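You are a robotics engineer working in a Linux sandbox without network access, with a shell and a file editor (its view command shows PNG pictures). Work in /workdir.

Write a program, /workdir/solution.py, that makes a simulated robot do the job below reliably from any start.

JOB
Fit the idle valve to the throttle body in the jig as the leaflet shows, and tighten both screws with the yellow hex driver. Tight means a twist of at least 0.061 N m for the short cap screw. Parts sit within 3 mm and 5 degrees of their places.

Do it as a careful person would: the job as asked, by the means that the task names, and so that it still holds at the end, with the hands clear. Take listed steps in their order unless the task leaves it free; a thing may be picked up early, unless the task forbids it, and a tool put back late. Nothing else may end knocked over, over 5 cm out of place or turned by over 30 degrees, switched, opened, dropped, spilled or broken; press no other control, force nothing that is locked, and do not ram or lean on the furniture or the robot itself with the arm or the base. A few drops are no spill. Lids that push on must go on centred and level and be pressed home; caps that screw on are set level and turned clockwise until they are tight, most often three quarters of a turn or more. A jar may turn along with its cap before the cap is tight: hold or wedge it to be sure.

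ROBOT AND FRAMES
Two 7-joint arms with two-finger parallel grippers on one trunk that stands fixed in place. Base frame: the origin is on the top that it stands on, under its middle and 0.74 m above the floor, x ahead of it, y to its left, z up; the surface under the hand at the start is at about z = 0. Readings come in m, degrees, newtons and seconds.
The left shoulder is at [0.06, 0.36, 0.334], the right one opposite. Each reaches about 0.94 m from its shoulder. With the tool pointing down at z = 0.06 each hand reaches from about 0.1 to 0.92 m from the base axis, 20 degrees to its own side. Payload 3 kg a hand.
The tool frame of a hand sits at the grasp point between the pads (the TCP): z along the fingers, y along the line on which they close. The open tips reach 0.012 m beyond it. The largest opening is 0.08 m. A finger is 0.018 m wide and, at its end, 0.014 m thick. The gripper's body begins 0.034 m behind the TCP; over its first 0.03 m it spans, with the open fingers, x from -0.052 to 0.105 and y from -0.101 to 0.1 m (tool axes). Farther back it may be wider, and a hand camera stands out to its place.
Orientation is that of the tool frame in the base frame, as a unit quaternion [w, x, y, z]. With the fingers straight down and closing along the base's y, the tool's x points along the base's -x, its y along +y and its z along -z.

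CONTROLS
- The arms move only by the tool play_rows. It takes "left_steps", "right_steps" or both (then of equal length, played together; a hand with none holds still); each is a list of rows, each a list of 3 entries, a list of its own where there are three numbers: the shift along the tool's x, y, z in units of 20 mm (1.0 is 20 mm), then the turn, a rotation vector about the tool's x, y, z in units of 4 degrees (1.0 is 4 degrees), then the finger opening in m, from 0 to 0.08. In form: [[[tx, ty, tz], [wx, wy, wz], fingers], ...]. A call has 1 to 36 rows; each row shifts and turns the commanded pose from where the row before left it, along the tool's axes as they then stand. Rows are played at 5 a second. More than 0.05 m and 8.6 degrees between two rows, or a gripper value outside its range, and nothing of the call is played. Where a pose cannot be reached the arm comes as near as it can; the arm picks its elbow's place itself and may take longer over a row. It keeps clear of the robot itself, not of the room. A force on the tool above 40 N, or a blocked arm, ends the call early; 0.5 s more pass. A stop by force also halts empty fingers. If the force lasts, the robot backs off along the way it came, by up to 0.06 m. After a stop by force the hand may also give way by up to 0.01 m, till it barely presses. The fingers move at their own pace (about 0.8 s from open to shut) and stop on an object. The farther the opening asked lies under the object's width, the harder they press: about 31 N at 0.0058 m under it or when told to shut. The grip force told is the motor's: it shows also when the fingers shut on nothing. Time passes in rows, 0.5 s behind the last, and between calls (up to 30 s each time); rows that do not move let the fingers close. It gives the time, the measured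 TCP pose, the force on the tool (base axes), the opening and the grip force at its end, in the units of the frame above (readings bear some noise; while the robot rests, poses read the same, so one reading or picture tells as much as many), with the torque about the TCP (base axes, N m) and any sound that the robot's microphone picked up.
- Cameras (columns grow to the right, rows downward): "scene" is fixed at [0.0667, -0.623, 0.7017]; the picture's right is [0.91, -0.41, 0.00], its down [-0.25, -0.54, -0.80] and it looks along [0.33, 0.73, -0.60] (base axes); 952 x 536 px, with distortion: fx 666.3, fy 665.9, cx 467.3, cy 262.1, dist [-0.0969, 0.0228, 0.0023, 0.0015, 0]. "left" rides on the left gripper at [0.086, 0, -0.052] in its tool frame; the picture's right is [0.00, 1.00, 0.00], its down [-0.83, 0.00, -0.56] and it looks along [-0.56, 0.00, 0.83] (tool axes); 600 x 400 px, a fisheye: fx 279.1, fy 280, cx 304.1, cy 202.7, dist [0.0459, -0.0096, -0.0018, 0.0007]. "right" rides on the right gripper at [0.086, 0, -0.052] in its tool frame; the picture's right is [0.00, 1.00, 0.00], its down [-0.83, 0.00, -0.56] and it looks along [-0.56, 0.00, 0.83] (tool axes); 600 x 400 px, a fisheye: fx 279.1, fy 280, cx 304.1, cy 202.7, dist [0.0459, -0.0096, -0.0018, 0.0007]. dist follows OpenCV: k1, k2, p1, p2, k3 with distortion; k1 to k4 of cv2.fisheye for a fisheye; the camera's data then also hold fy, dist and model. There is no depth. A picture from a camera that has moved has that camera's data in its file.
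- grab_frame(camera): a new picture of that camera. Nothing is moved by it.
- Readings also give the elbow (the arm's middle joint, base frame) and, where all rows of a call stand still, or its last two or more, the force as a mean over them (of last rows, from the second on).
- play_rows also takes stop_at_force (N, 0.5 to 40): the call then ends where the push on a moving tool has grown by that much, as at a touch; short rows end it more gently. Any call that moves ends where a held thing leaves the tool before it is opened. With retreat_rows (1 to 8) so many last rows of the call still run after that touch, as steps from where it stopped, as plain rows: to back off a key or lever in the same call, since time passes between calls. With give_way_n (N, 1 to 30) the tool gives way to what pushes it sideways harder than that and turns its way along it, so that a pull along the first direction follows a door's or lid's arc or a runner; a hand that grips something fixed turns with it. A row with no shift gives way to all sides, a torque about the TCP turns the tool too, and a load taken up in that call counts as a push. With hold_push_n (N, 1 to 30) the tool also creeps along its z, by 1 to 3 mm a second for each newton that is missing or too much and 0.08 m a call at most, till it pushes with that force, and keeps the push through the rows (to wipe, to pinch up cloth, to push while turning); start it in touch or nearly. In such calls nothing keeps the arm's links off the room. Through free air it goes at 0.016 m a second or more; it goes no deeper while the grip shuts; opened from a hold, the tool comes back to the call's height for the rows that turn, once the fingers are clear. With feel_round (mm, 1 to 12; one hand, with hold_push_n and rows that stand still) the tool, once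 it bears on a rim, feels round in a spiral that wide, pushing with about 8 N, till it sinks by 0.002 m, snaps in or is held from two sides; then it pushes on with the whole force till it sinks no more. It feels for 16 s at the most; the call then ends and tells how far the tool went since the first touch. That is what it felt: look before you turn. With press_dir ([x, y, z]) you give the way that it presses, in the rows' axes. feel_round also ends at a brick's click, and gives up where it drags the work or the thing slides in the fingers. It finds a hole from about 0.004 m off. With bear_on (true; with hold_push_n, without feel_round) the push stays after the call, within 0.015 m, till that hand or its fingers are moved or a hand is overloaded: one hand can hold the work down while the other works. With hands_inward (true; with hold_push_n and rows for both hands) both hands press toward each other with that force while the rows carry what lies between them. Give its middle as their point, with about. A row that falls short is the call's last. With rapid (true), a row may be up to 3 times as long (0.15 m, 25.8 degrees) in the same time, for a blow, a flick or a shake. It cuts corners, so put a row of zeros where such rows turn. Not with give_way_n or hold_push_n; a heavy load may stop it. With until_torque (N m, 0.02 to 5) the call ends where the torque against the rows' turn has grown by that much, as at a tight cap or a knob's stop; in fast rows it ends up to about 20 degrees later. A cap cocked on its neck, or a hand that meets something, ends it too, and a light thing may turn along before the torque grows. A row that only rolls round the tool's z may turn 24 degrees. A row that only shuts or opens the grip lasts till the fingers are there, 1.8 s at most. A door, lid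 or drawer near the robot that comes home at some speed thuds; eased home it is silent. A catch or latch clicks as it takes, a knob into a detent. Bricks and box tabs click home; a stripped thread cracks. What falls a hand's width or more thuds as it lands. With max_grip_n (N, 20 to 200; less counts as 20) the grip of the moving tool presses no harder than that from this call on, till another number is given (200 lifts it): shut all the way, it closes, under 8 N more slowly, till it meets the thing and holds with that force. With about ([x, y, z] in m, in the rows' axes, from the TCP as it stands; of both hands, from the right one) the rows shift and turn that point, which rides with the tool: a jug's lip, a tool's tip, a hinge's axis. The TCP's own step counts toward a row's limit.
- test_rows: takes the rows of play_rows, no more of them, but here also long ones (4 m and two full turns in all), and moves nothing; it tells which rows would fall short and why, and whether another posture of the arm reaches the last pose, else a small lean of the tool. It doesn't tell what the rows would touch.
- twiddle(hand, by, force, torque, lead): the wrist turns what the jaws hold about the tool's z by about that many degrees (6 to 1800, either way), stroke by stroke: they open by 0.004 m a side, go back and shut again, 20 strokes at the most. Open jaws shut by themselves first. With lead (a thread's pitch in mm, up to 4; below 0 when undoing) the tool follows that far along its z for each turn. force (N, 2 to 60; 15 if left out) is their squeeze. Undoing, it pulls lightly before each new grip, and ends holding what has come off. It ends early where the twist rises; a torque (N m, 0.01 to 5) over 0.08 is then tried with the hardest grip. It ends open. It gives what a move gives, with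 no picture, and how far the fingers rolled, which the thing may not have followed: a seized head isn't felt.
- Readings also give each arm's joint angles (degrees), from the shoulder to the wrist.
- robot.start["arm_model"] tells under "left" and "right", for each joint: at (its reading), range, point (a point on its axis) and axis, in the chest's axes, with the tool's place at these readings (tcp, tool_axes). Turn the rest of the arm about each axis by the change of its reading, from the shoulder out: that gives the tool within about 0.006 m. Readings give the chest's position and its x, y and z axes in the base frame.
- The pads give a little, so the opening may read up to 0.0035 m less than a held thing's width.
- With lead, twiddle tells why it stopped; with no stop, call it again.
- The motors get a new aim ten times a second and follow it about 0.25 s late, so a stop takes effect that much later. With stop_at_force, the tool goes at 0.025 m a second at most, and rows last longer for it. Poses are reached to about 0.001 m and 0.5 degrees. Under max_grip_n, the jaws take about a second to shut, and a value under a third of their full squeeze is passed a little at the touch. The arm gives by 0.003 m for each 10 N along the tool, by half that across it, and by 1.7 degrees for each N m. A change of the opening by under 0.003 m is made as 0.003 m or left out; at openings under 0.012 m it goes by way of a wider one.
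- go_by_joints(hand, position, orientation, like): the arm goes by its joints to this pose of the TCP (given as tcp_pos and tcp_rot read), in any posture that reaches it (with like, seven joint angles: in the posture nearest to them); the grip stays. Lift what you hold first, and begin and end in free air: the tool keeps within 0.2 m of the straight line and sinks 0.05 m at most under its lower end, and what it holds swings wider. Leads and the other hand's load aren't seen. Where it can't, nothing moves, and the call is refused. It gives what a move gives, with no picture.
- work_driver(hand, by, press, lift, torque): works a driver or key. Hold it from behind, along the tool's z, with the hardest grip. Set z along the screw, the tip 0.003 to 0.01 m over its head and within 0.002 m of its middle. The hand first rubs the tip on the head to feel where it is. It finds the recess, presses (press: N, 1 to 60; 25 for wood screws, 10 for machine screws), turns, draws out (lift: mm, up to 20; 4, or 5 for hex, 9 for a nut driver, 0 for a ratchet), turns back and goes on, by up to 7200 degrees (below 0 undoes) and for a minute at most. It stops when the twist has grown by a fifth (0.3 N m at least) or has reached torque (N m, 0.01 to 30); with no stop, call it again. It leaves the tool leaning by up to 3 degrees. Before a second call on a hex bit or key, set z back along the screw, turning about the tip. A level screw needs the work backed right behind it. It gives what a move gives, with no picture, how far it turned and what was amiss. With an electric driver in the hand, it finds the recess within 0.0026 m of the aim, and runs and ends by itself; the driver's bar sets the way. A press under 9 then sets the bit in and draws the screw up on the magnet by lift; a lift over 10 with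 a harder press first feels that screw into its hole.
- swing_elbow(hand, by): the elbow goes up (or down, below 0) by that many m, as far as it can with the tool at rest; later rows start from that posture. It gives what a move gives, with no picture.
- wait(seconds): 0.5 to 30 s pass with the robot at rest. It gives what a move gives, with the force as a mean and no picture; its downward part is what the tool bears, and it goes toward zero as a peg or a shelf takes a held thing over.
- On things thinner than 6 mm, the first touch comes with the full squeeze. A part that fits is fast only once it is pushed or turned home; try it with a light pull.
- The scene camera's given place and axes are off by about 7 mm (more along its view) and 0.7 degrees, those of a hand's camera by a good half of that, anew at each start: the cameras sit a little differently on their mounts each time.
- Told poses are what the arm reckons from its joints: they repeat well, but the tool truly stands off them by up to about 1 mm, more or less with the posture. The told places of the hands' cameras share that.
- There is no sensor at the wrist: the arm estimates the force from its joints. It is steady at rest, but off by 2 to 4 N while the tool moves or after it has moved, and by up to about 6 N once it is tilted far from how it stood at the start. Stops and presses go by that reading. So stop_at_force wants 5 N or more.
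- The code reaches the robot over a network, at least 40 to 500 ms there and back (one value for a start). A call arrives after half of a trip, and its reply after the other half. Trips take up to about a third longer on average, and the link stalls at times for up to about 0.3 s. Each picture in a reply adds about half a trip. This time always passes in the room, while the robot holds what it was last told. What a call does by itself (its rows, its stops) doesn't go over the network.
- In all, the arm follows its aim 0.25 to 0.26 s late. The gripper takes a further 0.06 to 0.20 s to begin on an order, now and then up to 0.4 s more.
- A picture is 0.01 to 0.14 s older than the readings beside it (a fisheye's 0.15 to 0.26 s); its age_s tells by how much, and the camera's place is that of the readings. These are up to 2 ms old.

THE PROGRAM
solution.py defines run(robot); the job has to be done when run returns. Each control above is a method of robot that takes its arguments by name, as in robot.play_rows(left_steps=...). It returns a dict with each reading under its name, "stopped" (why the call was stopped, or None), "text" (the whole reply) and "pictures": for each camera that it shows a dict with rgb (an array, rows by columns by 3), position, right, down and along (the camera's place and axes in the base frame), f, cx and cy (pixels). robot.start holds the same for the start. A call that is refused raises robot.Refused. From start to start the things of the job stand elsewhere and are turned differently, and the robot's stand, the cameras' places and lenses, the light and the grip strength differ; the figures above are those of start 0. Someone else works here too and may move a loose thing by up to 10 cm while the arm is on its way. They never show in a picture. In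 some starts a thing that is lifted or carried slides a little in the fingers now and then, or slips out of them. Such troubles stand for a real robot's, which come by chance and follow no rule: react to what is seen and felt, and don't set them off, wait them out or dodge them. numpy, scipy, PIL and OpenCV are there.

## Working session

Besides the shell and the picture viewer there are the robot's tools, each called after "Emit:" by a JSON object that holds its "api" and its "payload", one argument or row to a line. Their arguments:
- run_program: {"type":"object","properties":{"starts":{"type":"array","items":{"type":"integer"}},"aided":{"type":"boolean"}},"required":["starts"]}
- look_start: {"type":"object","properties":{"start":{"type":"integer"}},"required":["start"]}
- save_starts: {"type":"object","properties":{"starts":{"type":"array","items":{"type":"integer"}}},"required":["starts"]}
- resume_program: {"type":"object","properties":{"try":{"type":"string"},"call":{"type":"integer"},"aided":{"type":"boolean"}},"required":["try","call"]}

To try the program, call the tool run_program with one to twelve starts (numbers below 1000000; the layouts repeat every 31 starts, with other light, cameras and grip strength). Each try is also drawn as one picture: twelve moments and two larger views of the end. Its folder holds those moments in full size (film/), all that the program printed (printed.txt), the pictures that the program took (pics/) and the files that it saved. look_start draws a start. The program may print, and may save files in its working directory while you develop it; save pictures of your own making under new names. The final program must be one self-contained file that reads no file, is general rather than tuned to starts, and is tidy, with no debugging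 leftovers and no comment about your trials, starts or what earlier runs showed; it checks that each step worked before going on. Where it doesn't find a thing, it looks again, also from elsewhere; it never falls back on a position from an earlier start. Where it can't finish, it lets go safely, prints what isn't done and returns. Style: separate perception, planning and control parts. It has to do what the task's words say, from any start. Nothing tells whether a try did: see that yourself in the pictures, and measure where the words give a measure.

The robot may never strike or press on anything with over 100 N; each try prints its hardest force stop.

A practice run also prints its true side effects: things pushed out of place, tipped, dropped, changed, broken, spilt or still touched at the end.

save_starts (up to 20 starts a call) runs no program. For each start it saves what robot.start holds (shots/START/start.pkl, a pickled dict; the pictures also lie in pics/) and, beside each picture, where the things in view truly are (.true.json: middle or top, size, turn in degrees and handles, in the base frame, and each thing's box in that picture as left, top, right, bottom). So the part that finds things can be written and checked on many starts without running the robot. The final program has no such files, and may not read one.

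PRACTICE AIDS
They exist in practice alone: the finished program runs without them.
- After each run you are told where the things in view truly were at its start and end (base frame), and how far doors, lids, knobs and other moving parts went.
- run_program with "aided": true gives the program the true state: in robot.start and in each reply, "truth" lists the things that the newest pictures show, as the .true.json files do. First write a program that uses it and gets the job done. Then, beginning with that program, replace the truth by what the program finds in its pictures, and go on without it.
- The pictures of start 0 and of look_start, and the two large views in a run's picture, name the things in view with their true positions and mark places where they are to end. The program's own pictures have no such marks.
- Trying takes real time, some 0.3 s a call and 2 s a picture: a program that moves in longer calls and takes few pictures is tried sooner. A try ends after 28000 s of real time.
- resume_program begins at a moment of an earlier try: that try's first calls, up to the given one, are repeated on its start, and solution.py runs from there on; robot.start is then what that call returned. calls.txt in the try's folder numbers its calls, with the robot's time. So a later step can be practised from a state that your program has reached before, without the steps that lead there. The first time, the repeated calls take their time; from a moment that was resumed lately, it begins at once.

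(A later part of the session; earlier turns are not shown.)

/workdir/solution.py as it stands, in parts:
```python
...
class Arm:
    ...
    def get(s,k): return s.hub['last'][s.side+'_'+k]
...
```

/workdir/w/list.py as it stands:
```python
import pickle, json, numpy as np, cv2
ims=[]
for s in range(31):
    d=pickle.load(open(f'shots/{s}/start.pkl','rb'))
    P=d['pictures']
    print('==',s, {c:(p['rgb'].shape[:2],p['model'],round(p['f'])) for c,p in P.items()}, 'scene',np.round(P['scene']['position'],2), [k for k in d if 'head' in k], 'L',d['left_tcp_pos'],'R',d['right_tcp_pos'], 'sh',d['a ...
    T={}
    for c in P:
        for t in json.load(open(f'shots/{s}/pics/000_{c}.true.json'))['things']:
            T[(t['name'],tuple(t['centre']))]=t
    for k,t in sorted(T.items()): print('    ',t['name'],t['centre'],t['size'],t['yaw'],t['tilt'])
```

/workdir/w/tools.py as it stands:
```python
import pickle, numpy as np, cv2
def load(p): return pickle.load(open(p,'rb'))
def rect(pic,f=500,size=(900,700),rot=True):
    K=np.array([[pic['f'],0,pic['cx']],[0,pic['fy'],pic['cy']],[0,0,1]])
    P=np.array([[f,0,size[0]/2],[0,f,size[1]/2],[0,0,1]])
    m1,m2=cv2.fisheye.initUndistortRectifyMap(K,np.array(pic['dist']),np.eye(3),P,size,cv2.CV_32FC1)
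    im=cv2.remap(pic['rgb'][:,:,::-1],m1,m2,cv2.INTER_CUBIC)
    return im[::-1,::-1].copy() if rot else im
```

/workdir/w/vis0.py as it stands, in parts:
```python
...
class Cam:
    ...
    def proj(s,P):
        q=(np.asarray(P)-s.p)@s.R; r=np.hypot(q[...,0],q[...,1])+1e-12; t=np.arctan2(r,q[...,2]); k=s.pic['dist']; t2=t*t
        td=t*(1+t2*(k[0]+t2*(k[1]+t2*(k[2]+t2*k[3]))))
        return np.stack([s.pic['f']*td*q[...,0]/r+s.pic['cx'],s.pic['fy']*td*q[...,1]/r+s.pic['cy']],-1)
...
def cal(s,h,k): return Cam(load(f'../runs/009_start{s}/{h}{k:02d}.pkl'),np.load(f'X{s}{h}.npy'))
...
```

```bash
cd /workdir; cat runs/023_start47/printed.txt | cut -c1-300 | head -120
```

```text
t: 288.0
left_tcp_pos: [0.35, 0.2991, 0.3586]
left_tcp_rot: [0.001, 0.001, 1.0, 0.0]
left_contact_force: [-1.8, 0.7, -0.4]
left_wrist_torque: [-0.14, -0.19, -0.12]
left_finger_gap: 0.0162
left_grip_force: 0.1
left_joint angles: [-17.6, -53.6, 24.4, 155.7, 20.0, 76.0, -7.7]
left_elbow: [-0.1301, 0.2639, 0.5822]
right_tcp_pos: [0.3603, -0.1519, 0.236]
right_tcp_rot: [0.0, 0.884, -0.468, -0.003]
right_contact_force: [-0.3, -0.2, 0.7]
right_wrist_torque: [0.04, 0.06, -0.01]
right_finger_gap: 0.0266
right_grip_force: 21.1
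right_joint angles: [40.1, -23.9, -5.8, 158.8, -2.9, 45.1, -87.4]
right_elbow: [0.0249, -0.401, 0.6559]
right joints allow a turn about the tool's z of: [250.0, -160.0]
chest position: [-0.0001, -0.0001, 0.3339]
chest axes: [[1.0, 0.0, 0.0], [0.0, 1.0, 0.0], [0.0, 0.0, 1.0]]
stopped in row 3 (right hand): the torque grew by the amount asked; the commanded pose is now the measured one
0 [ 0.3606 -0.1518  0.236 ] -238.0 [-1.9, -1.1, 2.7] [0.1, -0.12, -0.02] 0.0266 [([0.36, -0.151, 0.104], 0, -83.0), ([0.36, -0.151, 0.187], 0, 122.0)] None ['stopped', 'text', 't', 'truth', 'pictures']
1 [ 0.3608 -0.1519  0.236 ] -239.8 [-1.3, -0.1, 4.4] [-0.02, 0.27, -0.07] 0.0266 [([0.36, -0.151, 0.104], 0, -83.0), ([0.36, -0.151, 0.187], 0, 120.0)] None ['stopped', 'text', 't', 'truth', 'pictures']
2 [ 0.3608 -0.152   0.236 ] -241.2 [0.2, 0.1, 3.6] [0.02, 0.23, 0.34] 0.0266 [([0.36, -0.151, 0.104], 0, -83.0), ([0.36, -0.151, 0.187], 0, 119.0)] None ['stopped', 'text', 't', 'truth', 'pictures']
3 [ 0.3607 -0.1523  0.236 ] -242.9 [-2.1, -0.4, 2.8] [0.09, 0.05, 0.43] 0.0266 [([0.36, -0.151, 0.104], 0, -85.0), ([0.36, -0.151, 0.187], 0, 117.0)] None ['stopped', 'text', 't', 'truth', 'pictures']
4 [ 0.3605 -0.1524  0.236 ] -245.0 [-2.9, -1.0, 3.8] [-0.05, -0.18, 0.38] 0.0266 [([0.36, -0.151, 0.104], 0, -86.0), ([0.36, -0.151, 0.187], 0, 115.0)] None ['stopped', 'text', 't', 'truth', 'pictures']
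5 [ 0.3605 -0.1521  0.236 ] -247.0 [0.1, -1.8, 3.2] [0.01, 0.11, 0.46] 0.027 [([0.36, -0.151, 0.104], 0, -88.0), ([0.36, -0.151, 0.187], 0, 113.0)] None ['stopped', 'text', 't', 'truth', 'pictures']
6 [ 0.3605 -0.1522  0.236 ] -248.9 [-1.9, -0.9, 1.7] [0.01, -0.02, 0.36] 0.027 [([0.36, -0.151, 0.104], 0, -90.0), ([0.36, -0.151, 0.187], 0, 111.0)] None ['stopped', 'text', 't', 'truth', 'pictures']
7 [ 0.3604 -0.1524  0.236 ] -251.0 [-2.3, -0.9, 2.6] [0.02, -0.14, 0.46] 0.027 [([0.36, -0.151, 0.104], 0, -92.0), ([0.36, -0.151, 0.187], 0, 109.0)] None ['stopped', 'text', 't', 'truth', 'pictures']
8 [ 0.3605 -0.1523  0.236 ] -253.0 [-3.0, -0.4, 3.4] [0.0, -0.26, 0.51] 0.027 [([0.36, -0.151, 0.104], 0, -94.0), ([0.36, -0.151, 0.187], 0, 107.0)] None ['stopped', 'text', 't', 'truth', 'pictures']
9 [ 0.3606 -0.1521  0.236 ] -254.9 [-0.6, -2.2, 3.8] [0.05, 0.05, 0.56] 0.027 [([0.36, -0.151, 0.104], 0, -96.0), ([0.36, -0.151, 0.187], 0, 106.0)] None ['stopped', 'text', 't', 'truth', 'pictures']
10 [ 0.3605 -0.1522  0.236 ] -256.7 [0.7, -1.2, 2.4] [-0.05, 0.23, 0.52] 0.027 [([0.36, -0.151, 0.104], 0, -98.0), ([0.36, -0.151, 0.187], 0, 104.0)] None ['stopped', 'text', 't', 'truth', 'pictures']
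11 [ 0.3603 -0.1524  0.236 ] -258.7 [0.6, -1.9, 3.7] [0.02, 0.22, 0.52] 0.027 [([0.36, -0.151, 0.104], 0, -99.0), ([0.36, -0.151, 0.187], 0, 102.0)] None ['stopped', 'text', 't', 'truth', 'pictures']
12 [ 0.3604 -0.1524  0.2359] -261.1 [-2.1, -1.6, 3.6] [0.1, 0.12, 0.57] 0.027 [([0.36, -0.151, 0.104], 0, -101.0), ([0.36, -0.151, 0.187], 0, 100.0)] None ['stopped', 'text', 't', 'truth', 'pictures']
13 [ 0.3605 -0.1522  0.2359] -262.9 [-1.1, -0.8, 3.0] [-0.04, -0.02, 0.41] 0.027 [([0.36, -0.151, 0.104], 0, -103.0), ([0.36, -0.151, 0.187], 0, 98.0)] None ['stopped', 'text', 't', 'truth', 'pictures']
14 [ 0.3603 -0.1524  0.2359] -264.8 [0.1, -0.9, 1.6] [-0.03, 0.16, 0.45] 0.027 [([0.36, -0.151, 0.104], 0, -105.0), ([0.36, -0.151, 0.187], 0, 97.0)] None ['stopped', 'text', 't', 'truth', 'pictures']
15 [ 0.3601 -0.1524  0.2359] -266.7 [0.5, -1.0, 0.5] [-0.02, 0.18, 0.46] 0.0274 [([0.36, -0.151, 0.104], 0, -106.0), ([0.36, -0.151, 0.187], 0, 95.0)] None ['stopped', 'text', 't', 'truth', 'pictures']
16 [ 0.3601 -0.1523  0.2359] -268.5 [-0.4, -2.7, -0.9] [0.15, -0.01, 0.54] 0.0274 [([0.36, -0.151, 0.104], 0, -107.0), ([0.36, -0.151, 0.187], 0, 94.0)] None ['stopped', 'text', 't', 'truth', 'pictures']
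17 [ 0.3601 -0.1523  0.2359] 89.1 [-1.5, -1.6, 1.4] [0.07, 0.21, 0.47] 0.0274 [([0.36, -0.151, 0.104], 0, -109.0), ([0.36, -0.151, 0.187], 0, 92.0)] None ['stopped', 'text', 't', 'truth', 'pictures']
18 [ 0.3603 -0.1517  0.2359] 87.1 [-1.9, -1.8, -0.2] [-0.12, -0.08, 0.61] 0.0277 [([0.36, -0.151, 0.104], 0, -111.0), ([0.36, -0.151, 0.187], 0, 91.0)] None ['stopped', 'text', 't', 'truth', 'pictures']
19 [ 0.36   -0.152   0.2359] 85.2 [-2.9, -0.7, 1.4] [-0.19, -0.13, 0.6] 0.0277 [([0.36, -0.151, 0.104], 0, -112.0), ([0.36, -0.151, 0.187], 0, 89.0)] None ['stopped', 'text', 't', 'truth', 'pictures']
20 [ 0.36   -0.1522  0.2359] 83.2 [0.2, -2.3, -0.4] [0.16, -0.02, 0.65] 0.0281 [([0.36, -0.151, 0.104], 0, -113.0), ([0.36, -0.151, 0.187], 0, 88.0)] None ['stopped', 'text', 't', 'truth', 'pictures']
21 [ 0.36   -0.1519  0.2359] 81.3 [-1.4, -0.1, 2.3] [0.06, 0.08, 0.71] 0.0281 [([0.36, -0.151, 0.104], 0, -114.0), ([0.36, -0.151, 0.187], 0, 87.0)] None ['stopped', 'text', 't', 'truth', 'pictures']
22 [ 0.3599 -0.1519  0.2359] 78.2 [-0.6, -0.1, 0.7] [0.12, 0.14, 0.55] 0.0284 [([0.36, -0.151, 0.104], 0, -117.0), ([0.36, -0.151, 0.187], 0, 84.0)] None ['stopped', 'text', 't', 'truth', 'pictures']
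23 [ 0.36   -0.1519  0.2359] 76.2 [0.2, 0.7, -0.5] [0.14, 0.14, 0.67] 0.0284 [([0.36, -0.151, 0.104], 0, -119.0), ([0.36, -0.151, 0.187], 0, 83.0)] None ['stopped', 'text', 't', 'truth', 'pictures']
24 [ 0.3599 -0.1519  0.2359] 74.3 [-1.3, -0.6, 0.3] [-0.01, -0.06, 0.55] 0.0284 [([0.36, -0.151, 0.104], 0, -120.0), ([0.36, -0.151, 0.187], 0, 81.0)] None ['stopped', 'text', 't', 'truth', 'pictures']
25 [ 0.3599 -0.152   0.2359] 72.4 [0.2, -0.4, -0.7] [0.02, -0.12, 0.57] 0.0284 [([0.36, -0.151, 0.104], 0, -121.0), ([0.36, -0.151, 0.187], 0, 80.0)] None ['stopped', 'text', 't', 'truth', 'pictures']
26 [ 0.3599 -0.1519  0.2359] 70.0 [-1.5, -0.8, 3.5] [-0.03, 0.01, 0.57] 0.0288 [([0.36, -0.151, 0.104], 0, -122.0), ([0.36, -0.151, 0.187], 0, 79.0)] None ['stopped', 'text', 't', 'truth', 'pictures']
27 [ 0.3598 -0.1521  0.2359] 68.5 [-1.5, -1.0, 0.4] [0.01, -0.12, 0.51] 0.0292 [([0.36, -0.151, 0.104], 0, -123.0), ([0.36, -0.151, 0.187], 0, 78.0)] None ['stopped', 'text', 't', 'truth', 'pictures']
28 [ 0.3602 -0.1517  0.2359] 66.3 [-0.6, -2.9, 0.0] [0.21, 0.15, 0.63] 0.0292 [([0.36, -0.151, 0.104], 0, -124.0), ([0.36, -0.15, 0.187], 1, 77.0)] None ['stopped', 'text', 't', 'truth', 'pictures']
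29 [ 0.36   -0.1521  0.2359] 64.5 [-2.1, -3.0, -0.4] [0.2, -0.09, 0.7] 0.0295 [([0.36, -0.151, 0.104], 0, -124.0), ([0.36, -0.15, 0.187], 1, 77.0)] None ['stopped', 'text', 't', 'truth', 'pictures']
```

```bash
cd /workdir
python3 - <<'EOF'
import pickle,numpy as np
for n in (0,5):
    s=pickle.load(open(f'shots/{n}/start.pkl','rb'))
    print([k for k in s])
    for h in('left','right'):
        m=s['arm_model'][h]
        print(h,{k:v for k,v in m.items() if k!='joints'})
        for j in m.get('joints',[]): print('  ',j)
print({k:v for k,v in s['pictures']['left'].items() if k!='rgb'})
EOF
python3 w/list.py 2>/dev/null | head -40
```

```text
['stopped', 'text', 't', 'left_tcp_pos', 'left_tcp_rot', 'left_contact_force', 'left_wrist_torque', 'left_finger_gap', 'left_grip_force', 'left_joint angles', 'left_elbow', 'right_tcp_pos', 'right_tcp_rot', 'right_contact_force', 'right_wrist_torque', 'right_finger_gap', 'right_grip_force', 'right_joint angles', 'right_elbow', 'chest position', 'chest axes', 'pictures', 'arm_model']
left {'at': [20.44, -7.69, 5.02, 122.27, 0.73, 65.41, 25.09], 'range': [[-164.0, 164.0], [-99.0, 99.0], [-164.0, 164.0], [6.0, 174.0], [-164.0, 164.0], [-33.0, 179.0], [-209.0, 119.0]], 'point': [[0.06, 0.36, 0.0], [0.06, 0.36, 0.0], [0.0204, 0.3748, 0.3132], [0.0942, 0.3396, 0.3242], [0.441, 0.1759, 0.2393], [0.441, 0.1759, 0.2393], [0.5206, 0.1386, 0.1322]], 'axis': [[0.0, 0.0, -1.0], [0.3492, 0.937, 0.0], [0.1254, -0.0467, -0.991], [0.4291, 0.9032, 0.0117], [-0.8233, 0.3857, 0.4165], [0.4243, 0.9055, 0.0001], [0.0002, -0.0003, 1.0]], 'slides': [False, False, False, False, False, False, False], 'tcp': [0.5206, 0.1386, 0.0322], 'tool_axes': [[-1.0, 0.0002, 0.0002], [0.0002, 1.0, 0.0003], [-0.0002, 0.0003, -1.0]]}
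right {'at': [7.83, -18.53, 8.52, 130.77, 2.93, 67.59, 14.82], 'range': [[-164.0, 164.0], [-99.0, 99.0], [-164.0, 164.0], [6.0, 174.0], [-164.0, 164.0], [-33.0, 179.0], [-209.0, 119.0]], 'point': [[0.06, -0.36, 0.0], [0.06, -0.36, 0.0], [-0.0395, -0.3737, 0.2996], [0.0355, -0.351, 0.3256], [0.408, -0.2482, 0.2554], [0.408, -0.2482, 0.2554], [0.4931, -0.2257, 0.1484]], 'axis': [[0.0, 0.0, 1.0], [-0.1363, 0.9907, 0.0], [-0.3149, -0.0433, 0.9481], [-0.274, 0.9606, -0.0471], [0.8938, 0.2363, -0.3811], [-0.2555, 0.9668, 0.0001], [0.0001, 0.0002, -1.0]], 'slides': [False, False, False, False, False, False, False], 'tcp': [0.4931, -0.2257, 0.0484], 'tool_axes': [[-1.0, 0.0003, -0.0001], [0.0003, 1.0, 0.0002], [0.0001, 0.0002, -1.0]]}
['stopped', 'text', 't', 'left_tcp_pos', 'left_tcp_rot', 'left_contact_force', 'left_wrist_torque', 'left_finger_gap', 'left_grip_force', 'left_joint angles', 'left_elbow', 'right_tcp_pos', 'right_tcp_rot', 'right_contact_force', 'right_wrist_torque', 'right_finger_gap', 'right_grip_force', 'right_joint angles', 'right_elbow', 'chest position', 'chest axes', 'pictures', 'arm_model']
left {'at': [31.05, -6.28, 4.72, 119.25, 0.56, 67.0, 35.51], 'range': [[-164.0, 164.0], [-99.0, 99.0], [-164.0, 164.0], [6.0, 174.0], [-164.0, 164.0], [-33.0, 179.0], [-209.0, 119.0]], 'point': [[0.06, 0.36, 0.0], [0.06, 0.36, 0.0], [0.0304, 0.3778, 0.3141], [0.0969, 0.3299, 0.3231], [0.4104, 0.1051, 0.2491], [0.4104, 0.1051, 0.2491], [0.482, 0.0539, 0.1421]], 'axis': [[0.0, 0.0, -1.0], [0.5158, 0.8567, 0.0], [0.0937, -0.0564, -0.994], [0.5841, 0.8116, 0.009], [-0.7492, 0.5349, 0.3906], [0.5811, 0.8139, 0.0001], [-0.0002, 0.0, 1.0]], 'slides': [False, False, False, False, False, False, False], 'tcp': [0.482, 0.0539, 0.0421], 'tool_axes': [[-1.0, 0.0003, -0.0002], [0.0003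, 1.0, 0.0], [0.0002, 0.0, -1.0]]}
right {'at': [0.71, -14.43, 0.32, 134.72, 0.04, 59.66, 0.92], 'range': [[-164.0, 164.0], [-99.0, 99.0], [-164.0, 164.0], [6.0, 174.0], [-164.0, 164.0], [-33.0, 179.0], [-209.0, 119.0]], 'point': [[0.06, -0.36, 0.0], [0.06, -0.36, 0.0], [-0.0188, -0.361, 0.3061], [0.0611, -0.3595, 0.3266], [0.4343, -0.3531, 0.2042], [0.4343, -0.3531, 0.2042], [0.5224, -0.3516, 0.0973]], 'axis': [[0.0, 0.0, 1.0], [-0.0124, 0.9999, 0.0], [-0.2492, -0.0031, 0.9684], [-0.0178, 0.9998, -0.0014], [0.8634, 0.0146, -0.5043], [-0.0174, 0.9999, -0.0007], [0.001, -0.0007, -1.0]], 'slides': [False, False, False, False, False, False, False], 'tcp': [0.5225, -0.3517, -0.0027], 'tool_axes': [[-1.0, -0.0014, -0.001], [-0.0014, 1.0, -0.0007], [0.001, -0.0007, -1.0]]}
{'position': array([0.3948, 0.0545, 0.4296]), 'right': array([1.0e-04, 1.0e+00, 1.7e-03]), 'down': array([ 0.8258, -0.001 ,  0.5639]), 'along': array([ 0.5639,  0.0013, -0.8258]), 'f': 279.1, 'cx': 304.1, 'cy': 202.7, 'fy': 280.0, 'dist': array([ 0.0459, -0.0096, -0.0018,  0.0007]), 'model': 'fisheye', 'age_s': 0.193}
== 0 {'scene': ((536, 952), 'radial', 666), 'right': ((400, 600), 'fisheye', 279), 'left': ((400, 600), 'fisheye', 279)} scene [ 0.07 -0.62  0.7 ] [] L [0.5206, 0.1386, 0.3661] R [0.4933, -0.2256, 0.3823] sh [0.06, 0.36, 0.0] [0.0001, 0.0001, 0.334]
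     idle valve leaflet [0.586, 0.03, 0.133] [0.42, 0.193, 0.265] -85.0 0
     retaining plate [0.24, 0.125, 0.016] [0.066, 0.037, 0.004] -90.0 0
     short cap screw [0.178, -0.141, 0.003] [0.008, 0.008, 0.021] -56.0 84
     short cap screw [0.445, -0.103, 0.003] [0.008, 0.008, 0.021] -16.0 84
     small hex driver [0.35, -0.335, 0.08] [0.031, 0.027, 0.152] -90.0 0
     stepper motor [0.406, 0.032, 0.03] [0.031, 0.031, 0.06] 155.0 0
     valve slide [0.403, -0.025, 0.012] [0.016, 0.016, 0.024] -92.0 0
== 1 {'scene': ((536, 952), 'radial', 365), 'right': ((400, 600), 'fisheye', 279), 'left': ((400, 600), 'fisheye', 279)} scene [-0.1   0.    0.88] ['head pan, tilt'] L [0.6067, 0.2786, 0.3909] R [0.4674, -0.2518, 0.3021] sh [0.06, 0.36, 0.0] [0.0001, 0.0001, 0.3339]
     idle valve leaflet [0.566, -0.028, 0.133] [0.42, 0.193, 0.265] -92.0 0
     retaining plate [0.24, 0.175, 0.016] [0.066, 0.037, 0.004] -90.0 0
     short cap screw [0.321, -0.167, 0.003] [0.008, 0.008, 0.021] 137.0 84
     small hex driver [0.35, -0.285, 0.08] [0.031, 0.027, 0.152] -90.0 0
     stepper motor [0.182, 0.089, 0.03] [0.031, 0.031, 0.06] -132.0 0
     valve slide [0.158, 0.021, 0.012] [0.016, 0.016, 0.024] 80.0 0
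== 2 {'scene': ((536, 952), 'radial', 666), 'right': ((400, 600), 'fisheye', 279), 'left': ((400, 600), 'fisheye', 279)} scene [-0.15  0.31  0.76] [] L [0.595, -0.0083, 0.3434] R [0.3387, -0.4199, 0.3387] sh [0.06, 0.36, 0.0] [-0.0001, -0.0001, 0.334]
     idle valve leaflet [0.553, -0.124, 0.133] [0.42, 0.193, 0.265] -96.0 0
     retaining plate [0.29, -0.025, 0.016] [0.066, 0.037, 0.004] -90.0 0
     short cap screw [0.325, -0.359, 0.003] [0.008, 0.008, 0.021] -93.0 84
     short cap screw [0.385, -0.419, 0.003] [0.008, 0.008, 0.021] 116.0 84
     small hex driver [0.4, -0.485, 0.08] [0.031, 0.027, 0.152] -90.0 0
     stepper motor [0.165, -0.094, 0.03] [0.031, 0.031, 0.06] 148.0 0
     valve slide [0.246, -0.057, 0.012] [0.016, 0.016, 0.024] 110.0 0
== 3 {'scene': ((536, 952), 'radial', 636), 'right': ((400, 600), 'fisheye', 279), 'left': ((400, 600), 'fisheye', 279)} scene [-0.07  0.34  0.79] [] L [0.566, 0.0972, 0.3241] R [0.4513, -0.2954, 0.3505] sh [0.06, 0.36, 0.0] [-0.0001, -0.0001, 0.3339]
     idle valve leaflet [0.558, -0.305, 0.133] [0.42, 0.193, 0.265] -96.0 0
     retaining plate [0.24, 0.025, 0.016] [0.066, 0.037, 0.004] -90.0 0
     short cap screw [0.205, -0.258, 0.003] [0.008, 0.008, 0.021] -68.0 84
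     short cap screw [0.363, -0.05, 0.003] [0.008, 0.008, 0.021] 134.0 84
     small hex driver [0.35, -0.435, 0.08] [0.031, 0.027, 0.152] -90.0 0
     stepper motor [0.406, 0.013, 0.03] [0.031, 0.031, 0.06] -17.0 0
     valve slide [0.317, -0.065, 0.012] [0.016, 0.016, 0.024] 53.0 0
== 4 {'scene': ((536, 952), 'radial', 666), 'right': ((400, 600), 'fisheye', 279), 'left': ((400, 600), 'fisheye', 279)} scene [-0.3   0.3   1.17] [] L [0.6355, -0.0134, 0.325] R [0.4171, -0.5056, 0.3745] sh [0.06, 0.36, 0.0] [0.0, 0.0001, 0.3341]
     idle valve leaflet [0.519, -0.114, 0.133] [0.42, 0.193, 0.265] -88.0 0
     retaining plate [0.24, 0.025, 0.016] [0.066, 0.037, 0.004] -90.0 0
     short cap screw [0.161, -0.213, 0.003] [0.008, 0.008, 0.021] 119.0 84
     short cap screw [0.198, -0.068, 0.003] [0.008, 0.008, 0.021] 153.0 84
     small hex driver [0.35, -0.435, 0.08] [0.031, 0.027, 0.152] -90.0 0
     stepper motor [0.234, -0.129, 0.03] [0.031, 0.031, 0.06] -142.0 0
     valve slide [0.141, -0.079, 0.012] [0.016, 0.016, 0.024] -89.0 0
== 5 {'scene': ((536, 952), 'radial', 613), 'right': ((400, 600), 'fisheye', 279), 'left': ((400, 600), 'fisheye', 279)} scene [-0.06 -0.07  1.03] [] L [0.4821, 0.0543, 0.376] R [0.5226, -0.3516, 0.3314] sh [0.06, 0.36, 0.0] [0.0001, 0.0001, 0.334]
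```

```bash
cd /workdir && python3 - <<'EOF'
import json,glob,numpy as np
for n in range(31):
    T={}
    for f in glob.glob(f'shots/{n}/pics/*.true.json'):
        d=json.load(open(f)); d=d if isinstance(d,list) else d.get('things',d)
        for t in d: T[(t['name'],tuple(t['centre']))]=t
    drv=[t for t in T.values() if 'driver' in t['name']]
    if not drv: print(n,'no driver',[k for k in T]); continue
    b=np.array(drv[0]['centre'])[:2]-[0.04,-0.26]
    print(n,b.round(2),' '.join('%s(%d,%d,%d|%d)'%(t['name'].split()[-1][:3],*(1000*(np.array(t['centre'])-[b[0],b[1],0])).round(),t['tilt'] if 'leaf' not in t['name'] and 'plate' not in t['name'] else t['yaw']) for k,t in sorted(T.items()) if 'driver' not in t['name']))
EOF
```

```text
0 [ 0.31 -0.08] lea(276,105,133|-85) pla(-70,200,16|-90) scr(-132,-66,3|84) scr(135,-28,3|84) mot(96,107,30|0) sli(93,50,12|0)
1 [ 0.31 -0.02] lea(256,-3,133|-92) pla(-70,200,16|-90) scr(11,-142,3|84) mot(-128,114,30|0) sli(-152,46,12|0)
2 [ 0.36 -0.22] lea(193,101,133|-96) pla(-70,200,16|-90) scr(-35,-134,3|84) scr(25,-194,3|84) mot(-195,131,30|0) sli(-114,168,12|0)
3 [ 0.31 -0.18] lea(248,-130,133|-96) pla(-70,200,16|-90) scr(-105,-83,3|84) scr(53,125,3|84) mot(96,188,30|0) sli(7,110,12|0)
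4 [ 0.31 -0.18] lea(209,61,133|-88) pla(-70,200,16|-90) scr(-149,-38,3|84) scr(-112,107,3|84) mot(-76,46,30|0) sli(-169,96,12|0)
5 [ 0.26 -0.08] lea(227,-52,133|-99) pla(-85,197,16|-121) scr(-120,-99,3|84) scr(-10,-171,3|84) mot(-26,137,13|99) sli(17,64,24|0)
6 [ 0.31 -0.22] lea(201,70,133|-80) pla(-70,200,16|-90) scr(-117,-30,3|84) scr(48,-167,3|84) mot(44,393,30|0) sli(-13,217,12|0)
7 [0.31 0.08] lea(191,-85,133|-89) pla(-64,199,16|-88) scr(-192,-57,3|84) scr(-23,-310,3|84) mot(-65,-80,30|0) sli(-68,134,12|0)
8 [0.36 0.03] lea(301,-50,133|-89) pla(-70,200,16|-90) scr(-49,-244,5|73) scr(-38,-164,3|84) sli(75,129,12|0)
9 [ 0.26 -0.12] lea(279,-139,133|-99) pla(-70,200,16|-90) scr(-101,-56,3|84) scr(-32,-165,3|84) mot(110,17,30|0) sli(-121,59,12|0)
10 [ 0.36 -0.22] lea(265,-60,133|-84) pla(-68,195,16|-84) scr(-37,-105,3|84) scr(12,-169,3|84) mot(-48,308,30|0) sli(-94,43,12|0)
11 [0.36 0.03] lea(202,-96,133|-97) pla(-70,200,16|-90) scr(-196,-215,3|84) scr(-176,16,3|84) mot(-33,-139,13|99) sli(-104,141,12|0)
12 [ 0.36 -0.22] lea(238,79,133|-73) pla(-70,200,16|-90) scr(-115,-34,3|84) scr(-30,-303,3|84) mot(29,-100,30|0) sli(-169,87,12|0)
13 [ 0.31 -0.02] lea(267,-71,133|-85) pla(-70,200,16|-90) scr(-133,93,3|84) scr(27,-146,3|84) mot(87,153,30|0) sli(79,-21,12|0)
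14 [0.36 0.03] lea(243,-47,133|-93) pla(-70,200,16|-90) scr(-71,-270,3|84) scr(-6,-178,3|84) mot(76,68,30|0) sli(-156,154,12|0)
15 [ 0.36 -0.12] lea(281,16,133|-94) pla(-70,200,16|-90) scr(-80,3,3|84) scr(28,-184,3|84) mot(-75,-75,30|0) sli(-122,48,12|0)
16 [ 0.36 -0.18] lea(248,56,133|-88) pla(-70,200,16|-90) scr(-131,108,3|84) scr(37,-127,3|84) mot(23,353,30|0) sli(-111,290,12|0)
17 [ 0.31 -0.02] lea(257,87,133|-102) pla(-70,200,16|-90) scr(48,-138,3|84) scr(76,-31,3|84) mot(-198,-65,30|0) sli(-77,271,12|0)
18 [0.36 0.03] lea(256,24,133|-92) pla(-69,197,16|-90) scr(-158,-134,3|84) scr(125,58,3|84) mot(-75,22,30|0) sli(-131,105,12|0)
19 [0.36 0.03] lea(241,-118,133|-84) pla(-70,200,16|-90) scr(-11,82,14|90) scr(6,-384,3|84) mot(-70,290,30|0) sli(53,125,12|0)
20 [ 0.36 -0.08] lea(252,-122,133|-89) pla(-73,196,16|-98) scr(-54,-104,3|84) scr(81,-32,3|84) mot(-117,-39,30|0) sli(69,336,12|0)
21 [0.36 0.03] lea(180,125,133|-90) pla(-70,200,16|-90) scr(-102,-285,3|84) scr(-52,-321,3|84) mot(-123,22,30|0) sli(-18,66,24|0)
22 [ 0.36 -0.08] lea(281,-98,133|-101) pla(-70,200,16|-90) scr(-92,-94,3|84) scr(52,118,3|84) mot(-121,78,30|0) sli(104,156,12|0)
23 [ 0.36 -0.18] lea(193,-58,133|-86) pla(-70,200,16|-90) scr(-100,15,3|84) scr(-97,116,3|84) mot(101,317,30|0) sli(-73,262,12|0)
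24 [ 0.31 -0.12] lea(199,76,133|-88) pla(-65,199,16|-91) scr(43,49,15|84) mot(-149,4,30|0) sli(77,335,12|0)
25 [ 0.36 -0.08] lea(223,108,133|-87) pla(-72,194,16|-97) scr(69,106,3|84) scr(72,64,3|84) mot(13,345,30|0) sli(-7,-60,24|0)
26 [ 0.36 -0.08] lea(291,-6,133|-94) pla(-70,200,16|-90) scr(28,69,15|84) scr(91,48,3|84) mot(-254,113,30|0) sli(-69,109,8|90)
27 [ 0.36 -0.08] lea(290,-32,133|-97) pla(-70,200,16|-90) scr(-156,59,3|84) scr(44,-179,3|84) mot(44,-103,30|0) sli(-88,143,12|0)
28 [ 0.36 -0.12] lea(189,79,133|-91) pla(-70,200,16|-90) scr(-92,128,3|84) scr(23,108,3|84) mot(72,377,30|0) sli(-22,63,24|0)
29 [ 0.36 -0.22] lea(278,-35,133|-97) pla(-70,200,16|-90) scr(-85,79,3|84) scr(38,112,3|84) mot(84,50,30|0) sli(16,317,12|0)
30 [ 0.36 -0.18] lea(207,-17,133|-92) pla(-70,200,16|-90) scr(-122,-86,3|84) scr(-105,-9,3|84) mot(81,-157,13|99) sli(-137,147,12|0)
```

```bash
cd /workdir/w && python3 - <<'EOF'
from vis0 import *
ims=[]
for h,k in (('left',3),('left',9),('left',14),('right',5),('right',11),('right',16)):
    c=cal(52,h,k); u=c.proj(np.array([0.36,0.025,0.05])); d=np.linalg.norm(c.p-[0.36,0.025,0.05]); r=0.11/d*279
    M=np.array([[-r/300,0,u[0]+r],[0,-r/300,u[1]+r]]); im=cv2.warpAffine(c.rgb[:,:,::-1],M,(600,600),flags=cv2.INTER_CUBIC|cv2.WARP_INVERSE_MAP)
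    im=np.clip(im*1.3,0,255).astype(np.uint8); cv2.putText(im,f'{h}{k} {(c.p-[0.36,0.025,0]).round(2)}',(5,20),0,0.6,(0,255,255),2); ims.append(im)
cv2.imwrite('a.jpg',np.vstack([np.hstack(ims[:3]),np.hstack(ims[3:])]),[1,90])
for h in('left','right'):
    for k in range(20): print(h,k,(cal(52,h,k).p-[0.36,0.025,0]).round(2),end=' | ')
EOF
```

```text
left 0 [-0.    0.    0.42] | left 1 [-0.  -0.   0.3] | left 2 [-0.02 -0.    0.24] | left 3 [-0.09 -0.    0.23] | left 4 [-0.16 -0.    0.33] | left 5 [-0.06  0.06  0.28] | left 6 [0.   0.04 0.25] | left 7 [-0.    0.07  0.37] | left 8 [-0.    0.13  0.26] | left 9 [-0.06  0.08  0.34] | left 10 [-0.06 -0.06  0.28] | left 11 [ 0.   -0.04  0.25] | left 12 [ 0.   -0.07  0.37] | left 13 [ 0.   -0.13  0.26] | left 14 [-0.06 -0.08  0.34] | left 15 [-0.14 -0.    0.32] | left 16 [-0.04  0.2   0.23] | left 17 [-0.12  0.2   0.23] | left 18 [-0.07  0.13  0.23] | left 19 [-0.22 -0.    0.3 ] | right 0 [ 0.   -0.    0.43] | right 1 [ 0.   -0.    0.31] | right 2 [-0.02 -0.    0.25] | right 3 [-0.09 -0.    0.23] | right 4 [-0.16 -0.    0.34] | right 5 [-0.06  0.06  0.29] | right 6 [-0.    0.04  0.25] | right 7 [-0.    0.07  0.38] | right 8 [0.   0.13 0.26] | right 9 [-0.06  0.08  0.35] | right 10 [-0.06 -0.06  0.29] | right 11 [ 0.   -0.04  0.25] | right 12 [ 0.   -0.07  0.38] | right 13 [ 0.   -0.13  0.26] | right 14 [-0.06 -0.08  0.35] | right 15 [-0.13 -0.    0.32] | right 16 [-0.06 -0.2   0.35] | right 17 [ 0.02 -0.09  0.3 ] | right 18 [ 0.02 -0.09  0.29] | right 19 [-0.09 -0.13  0.24] | 
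```

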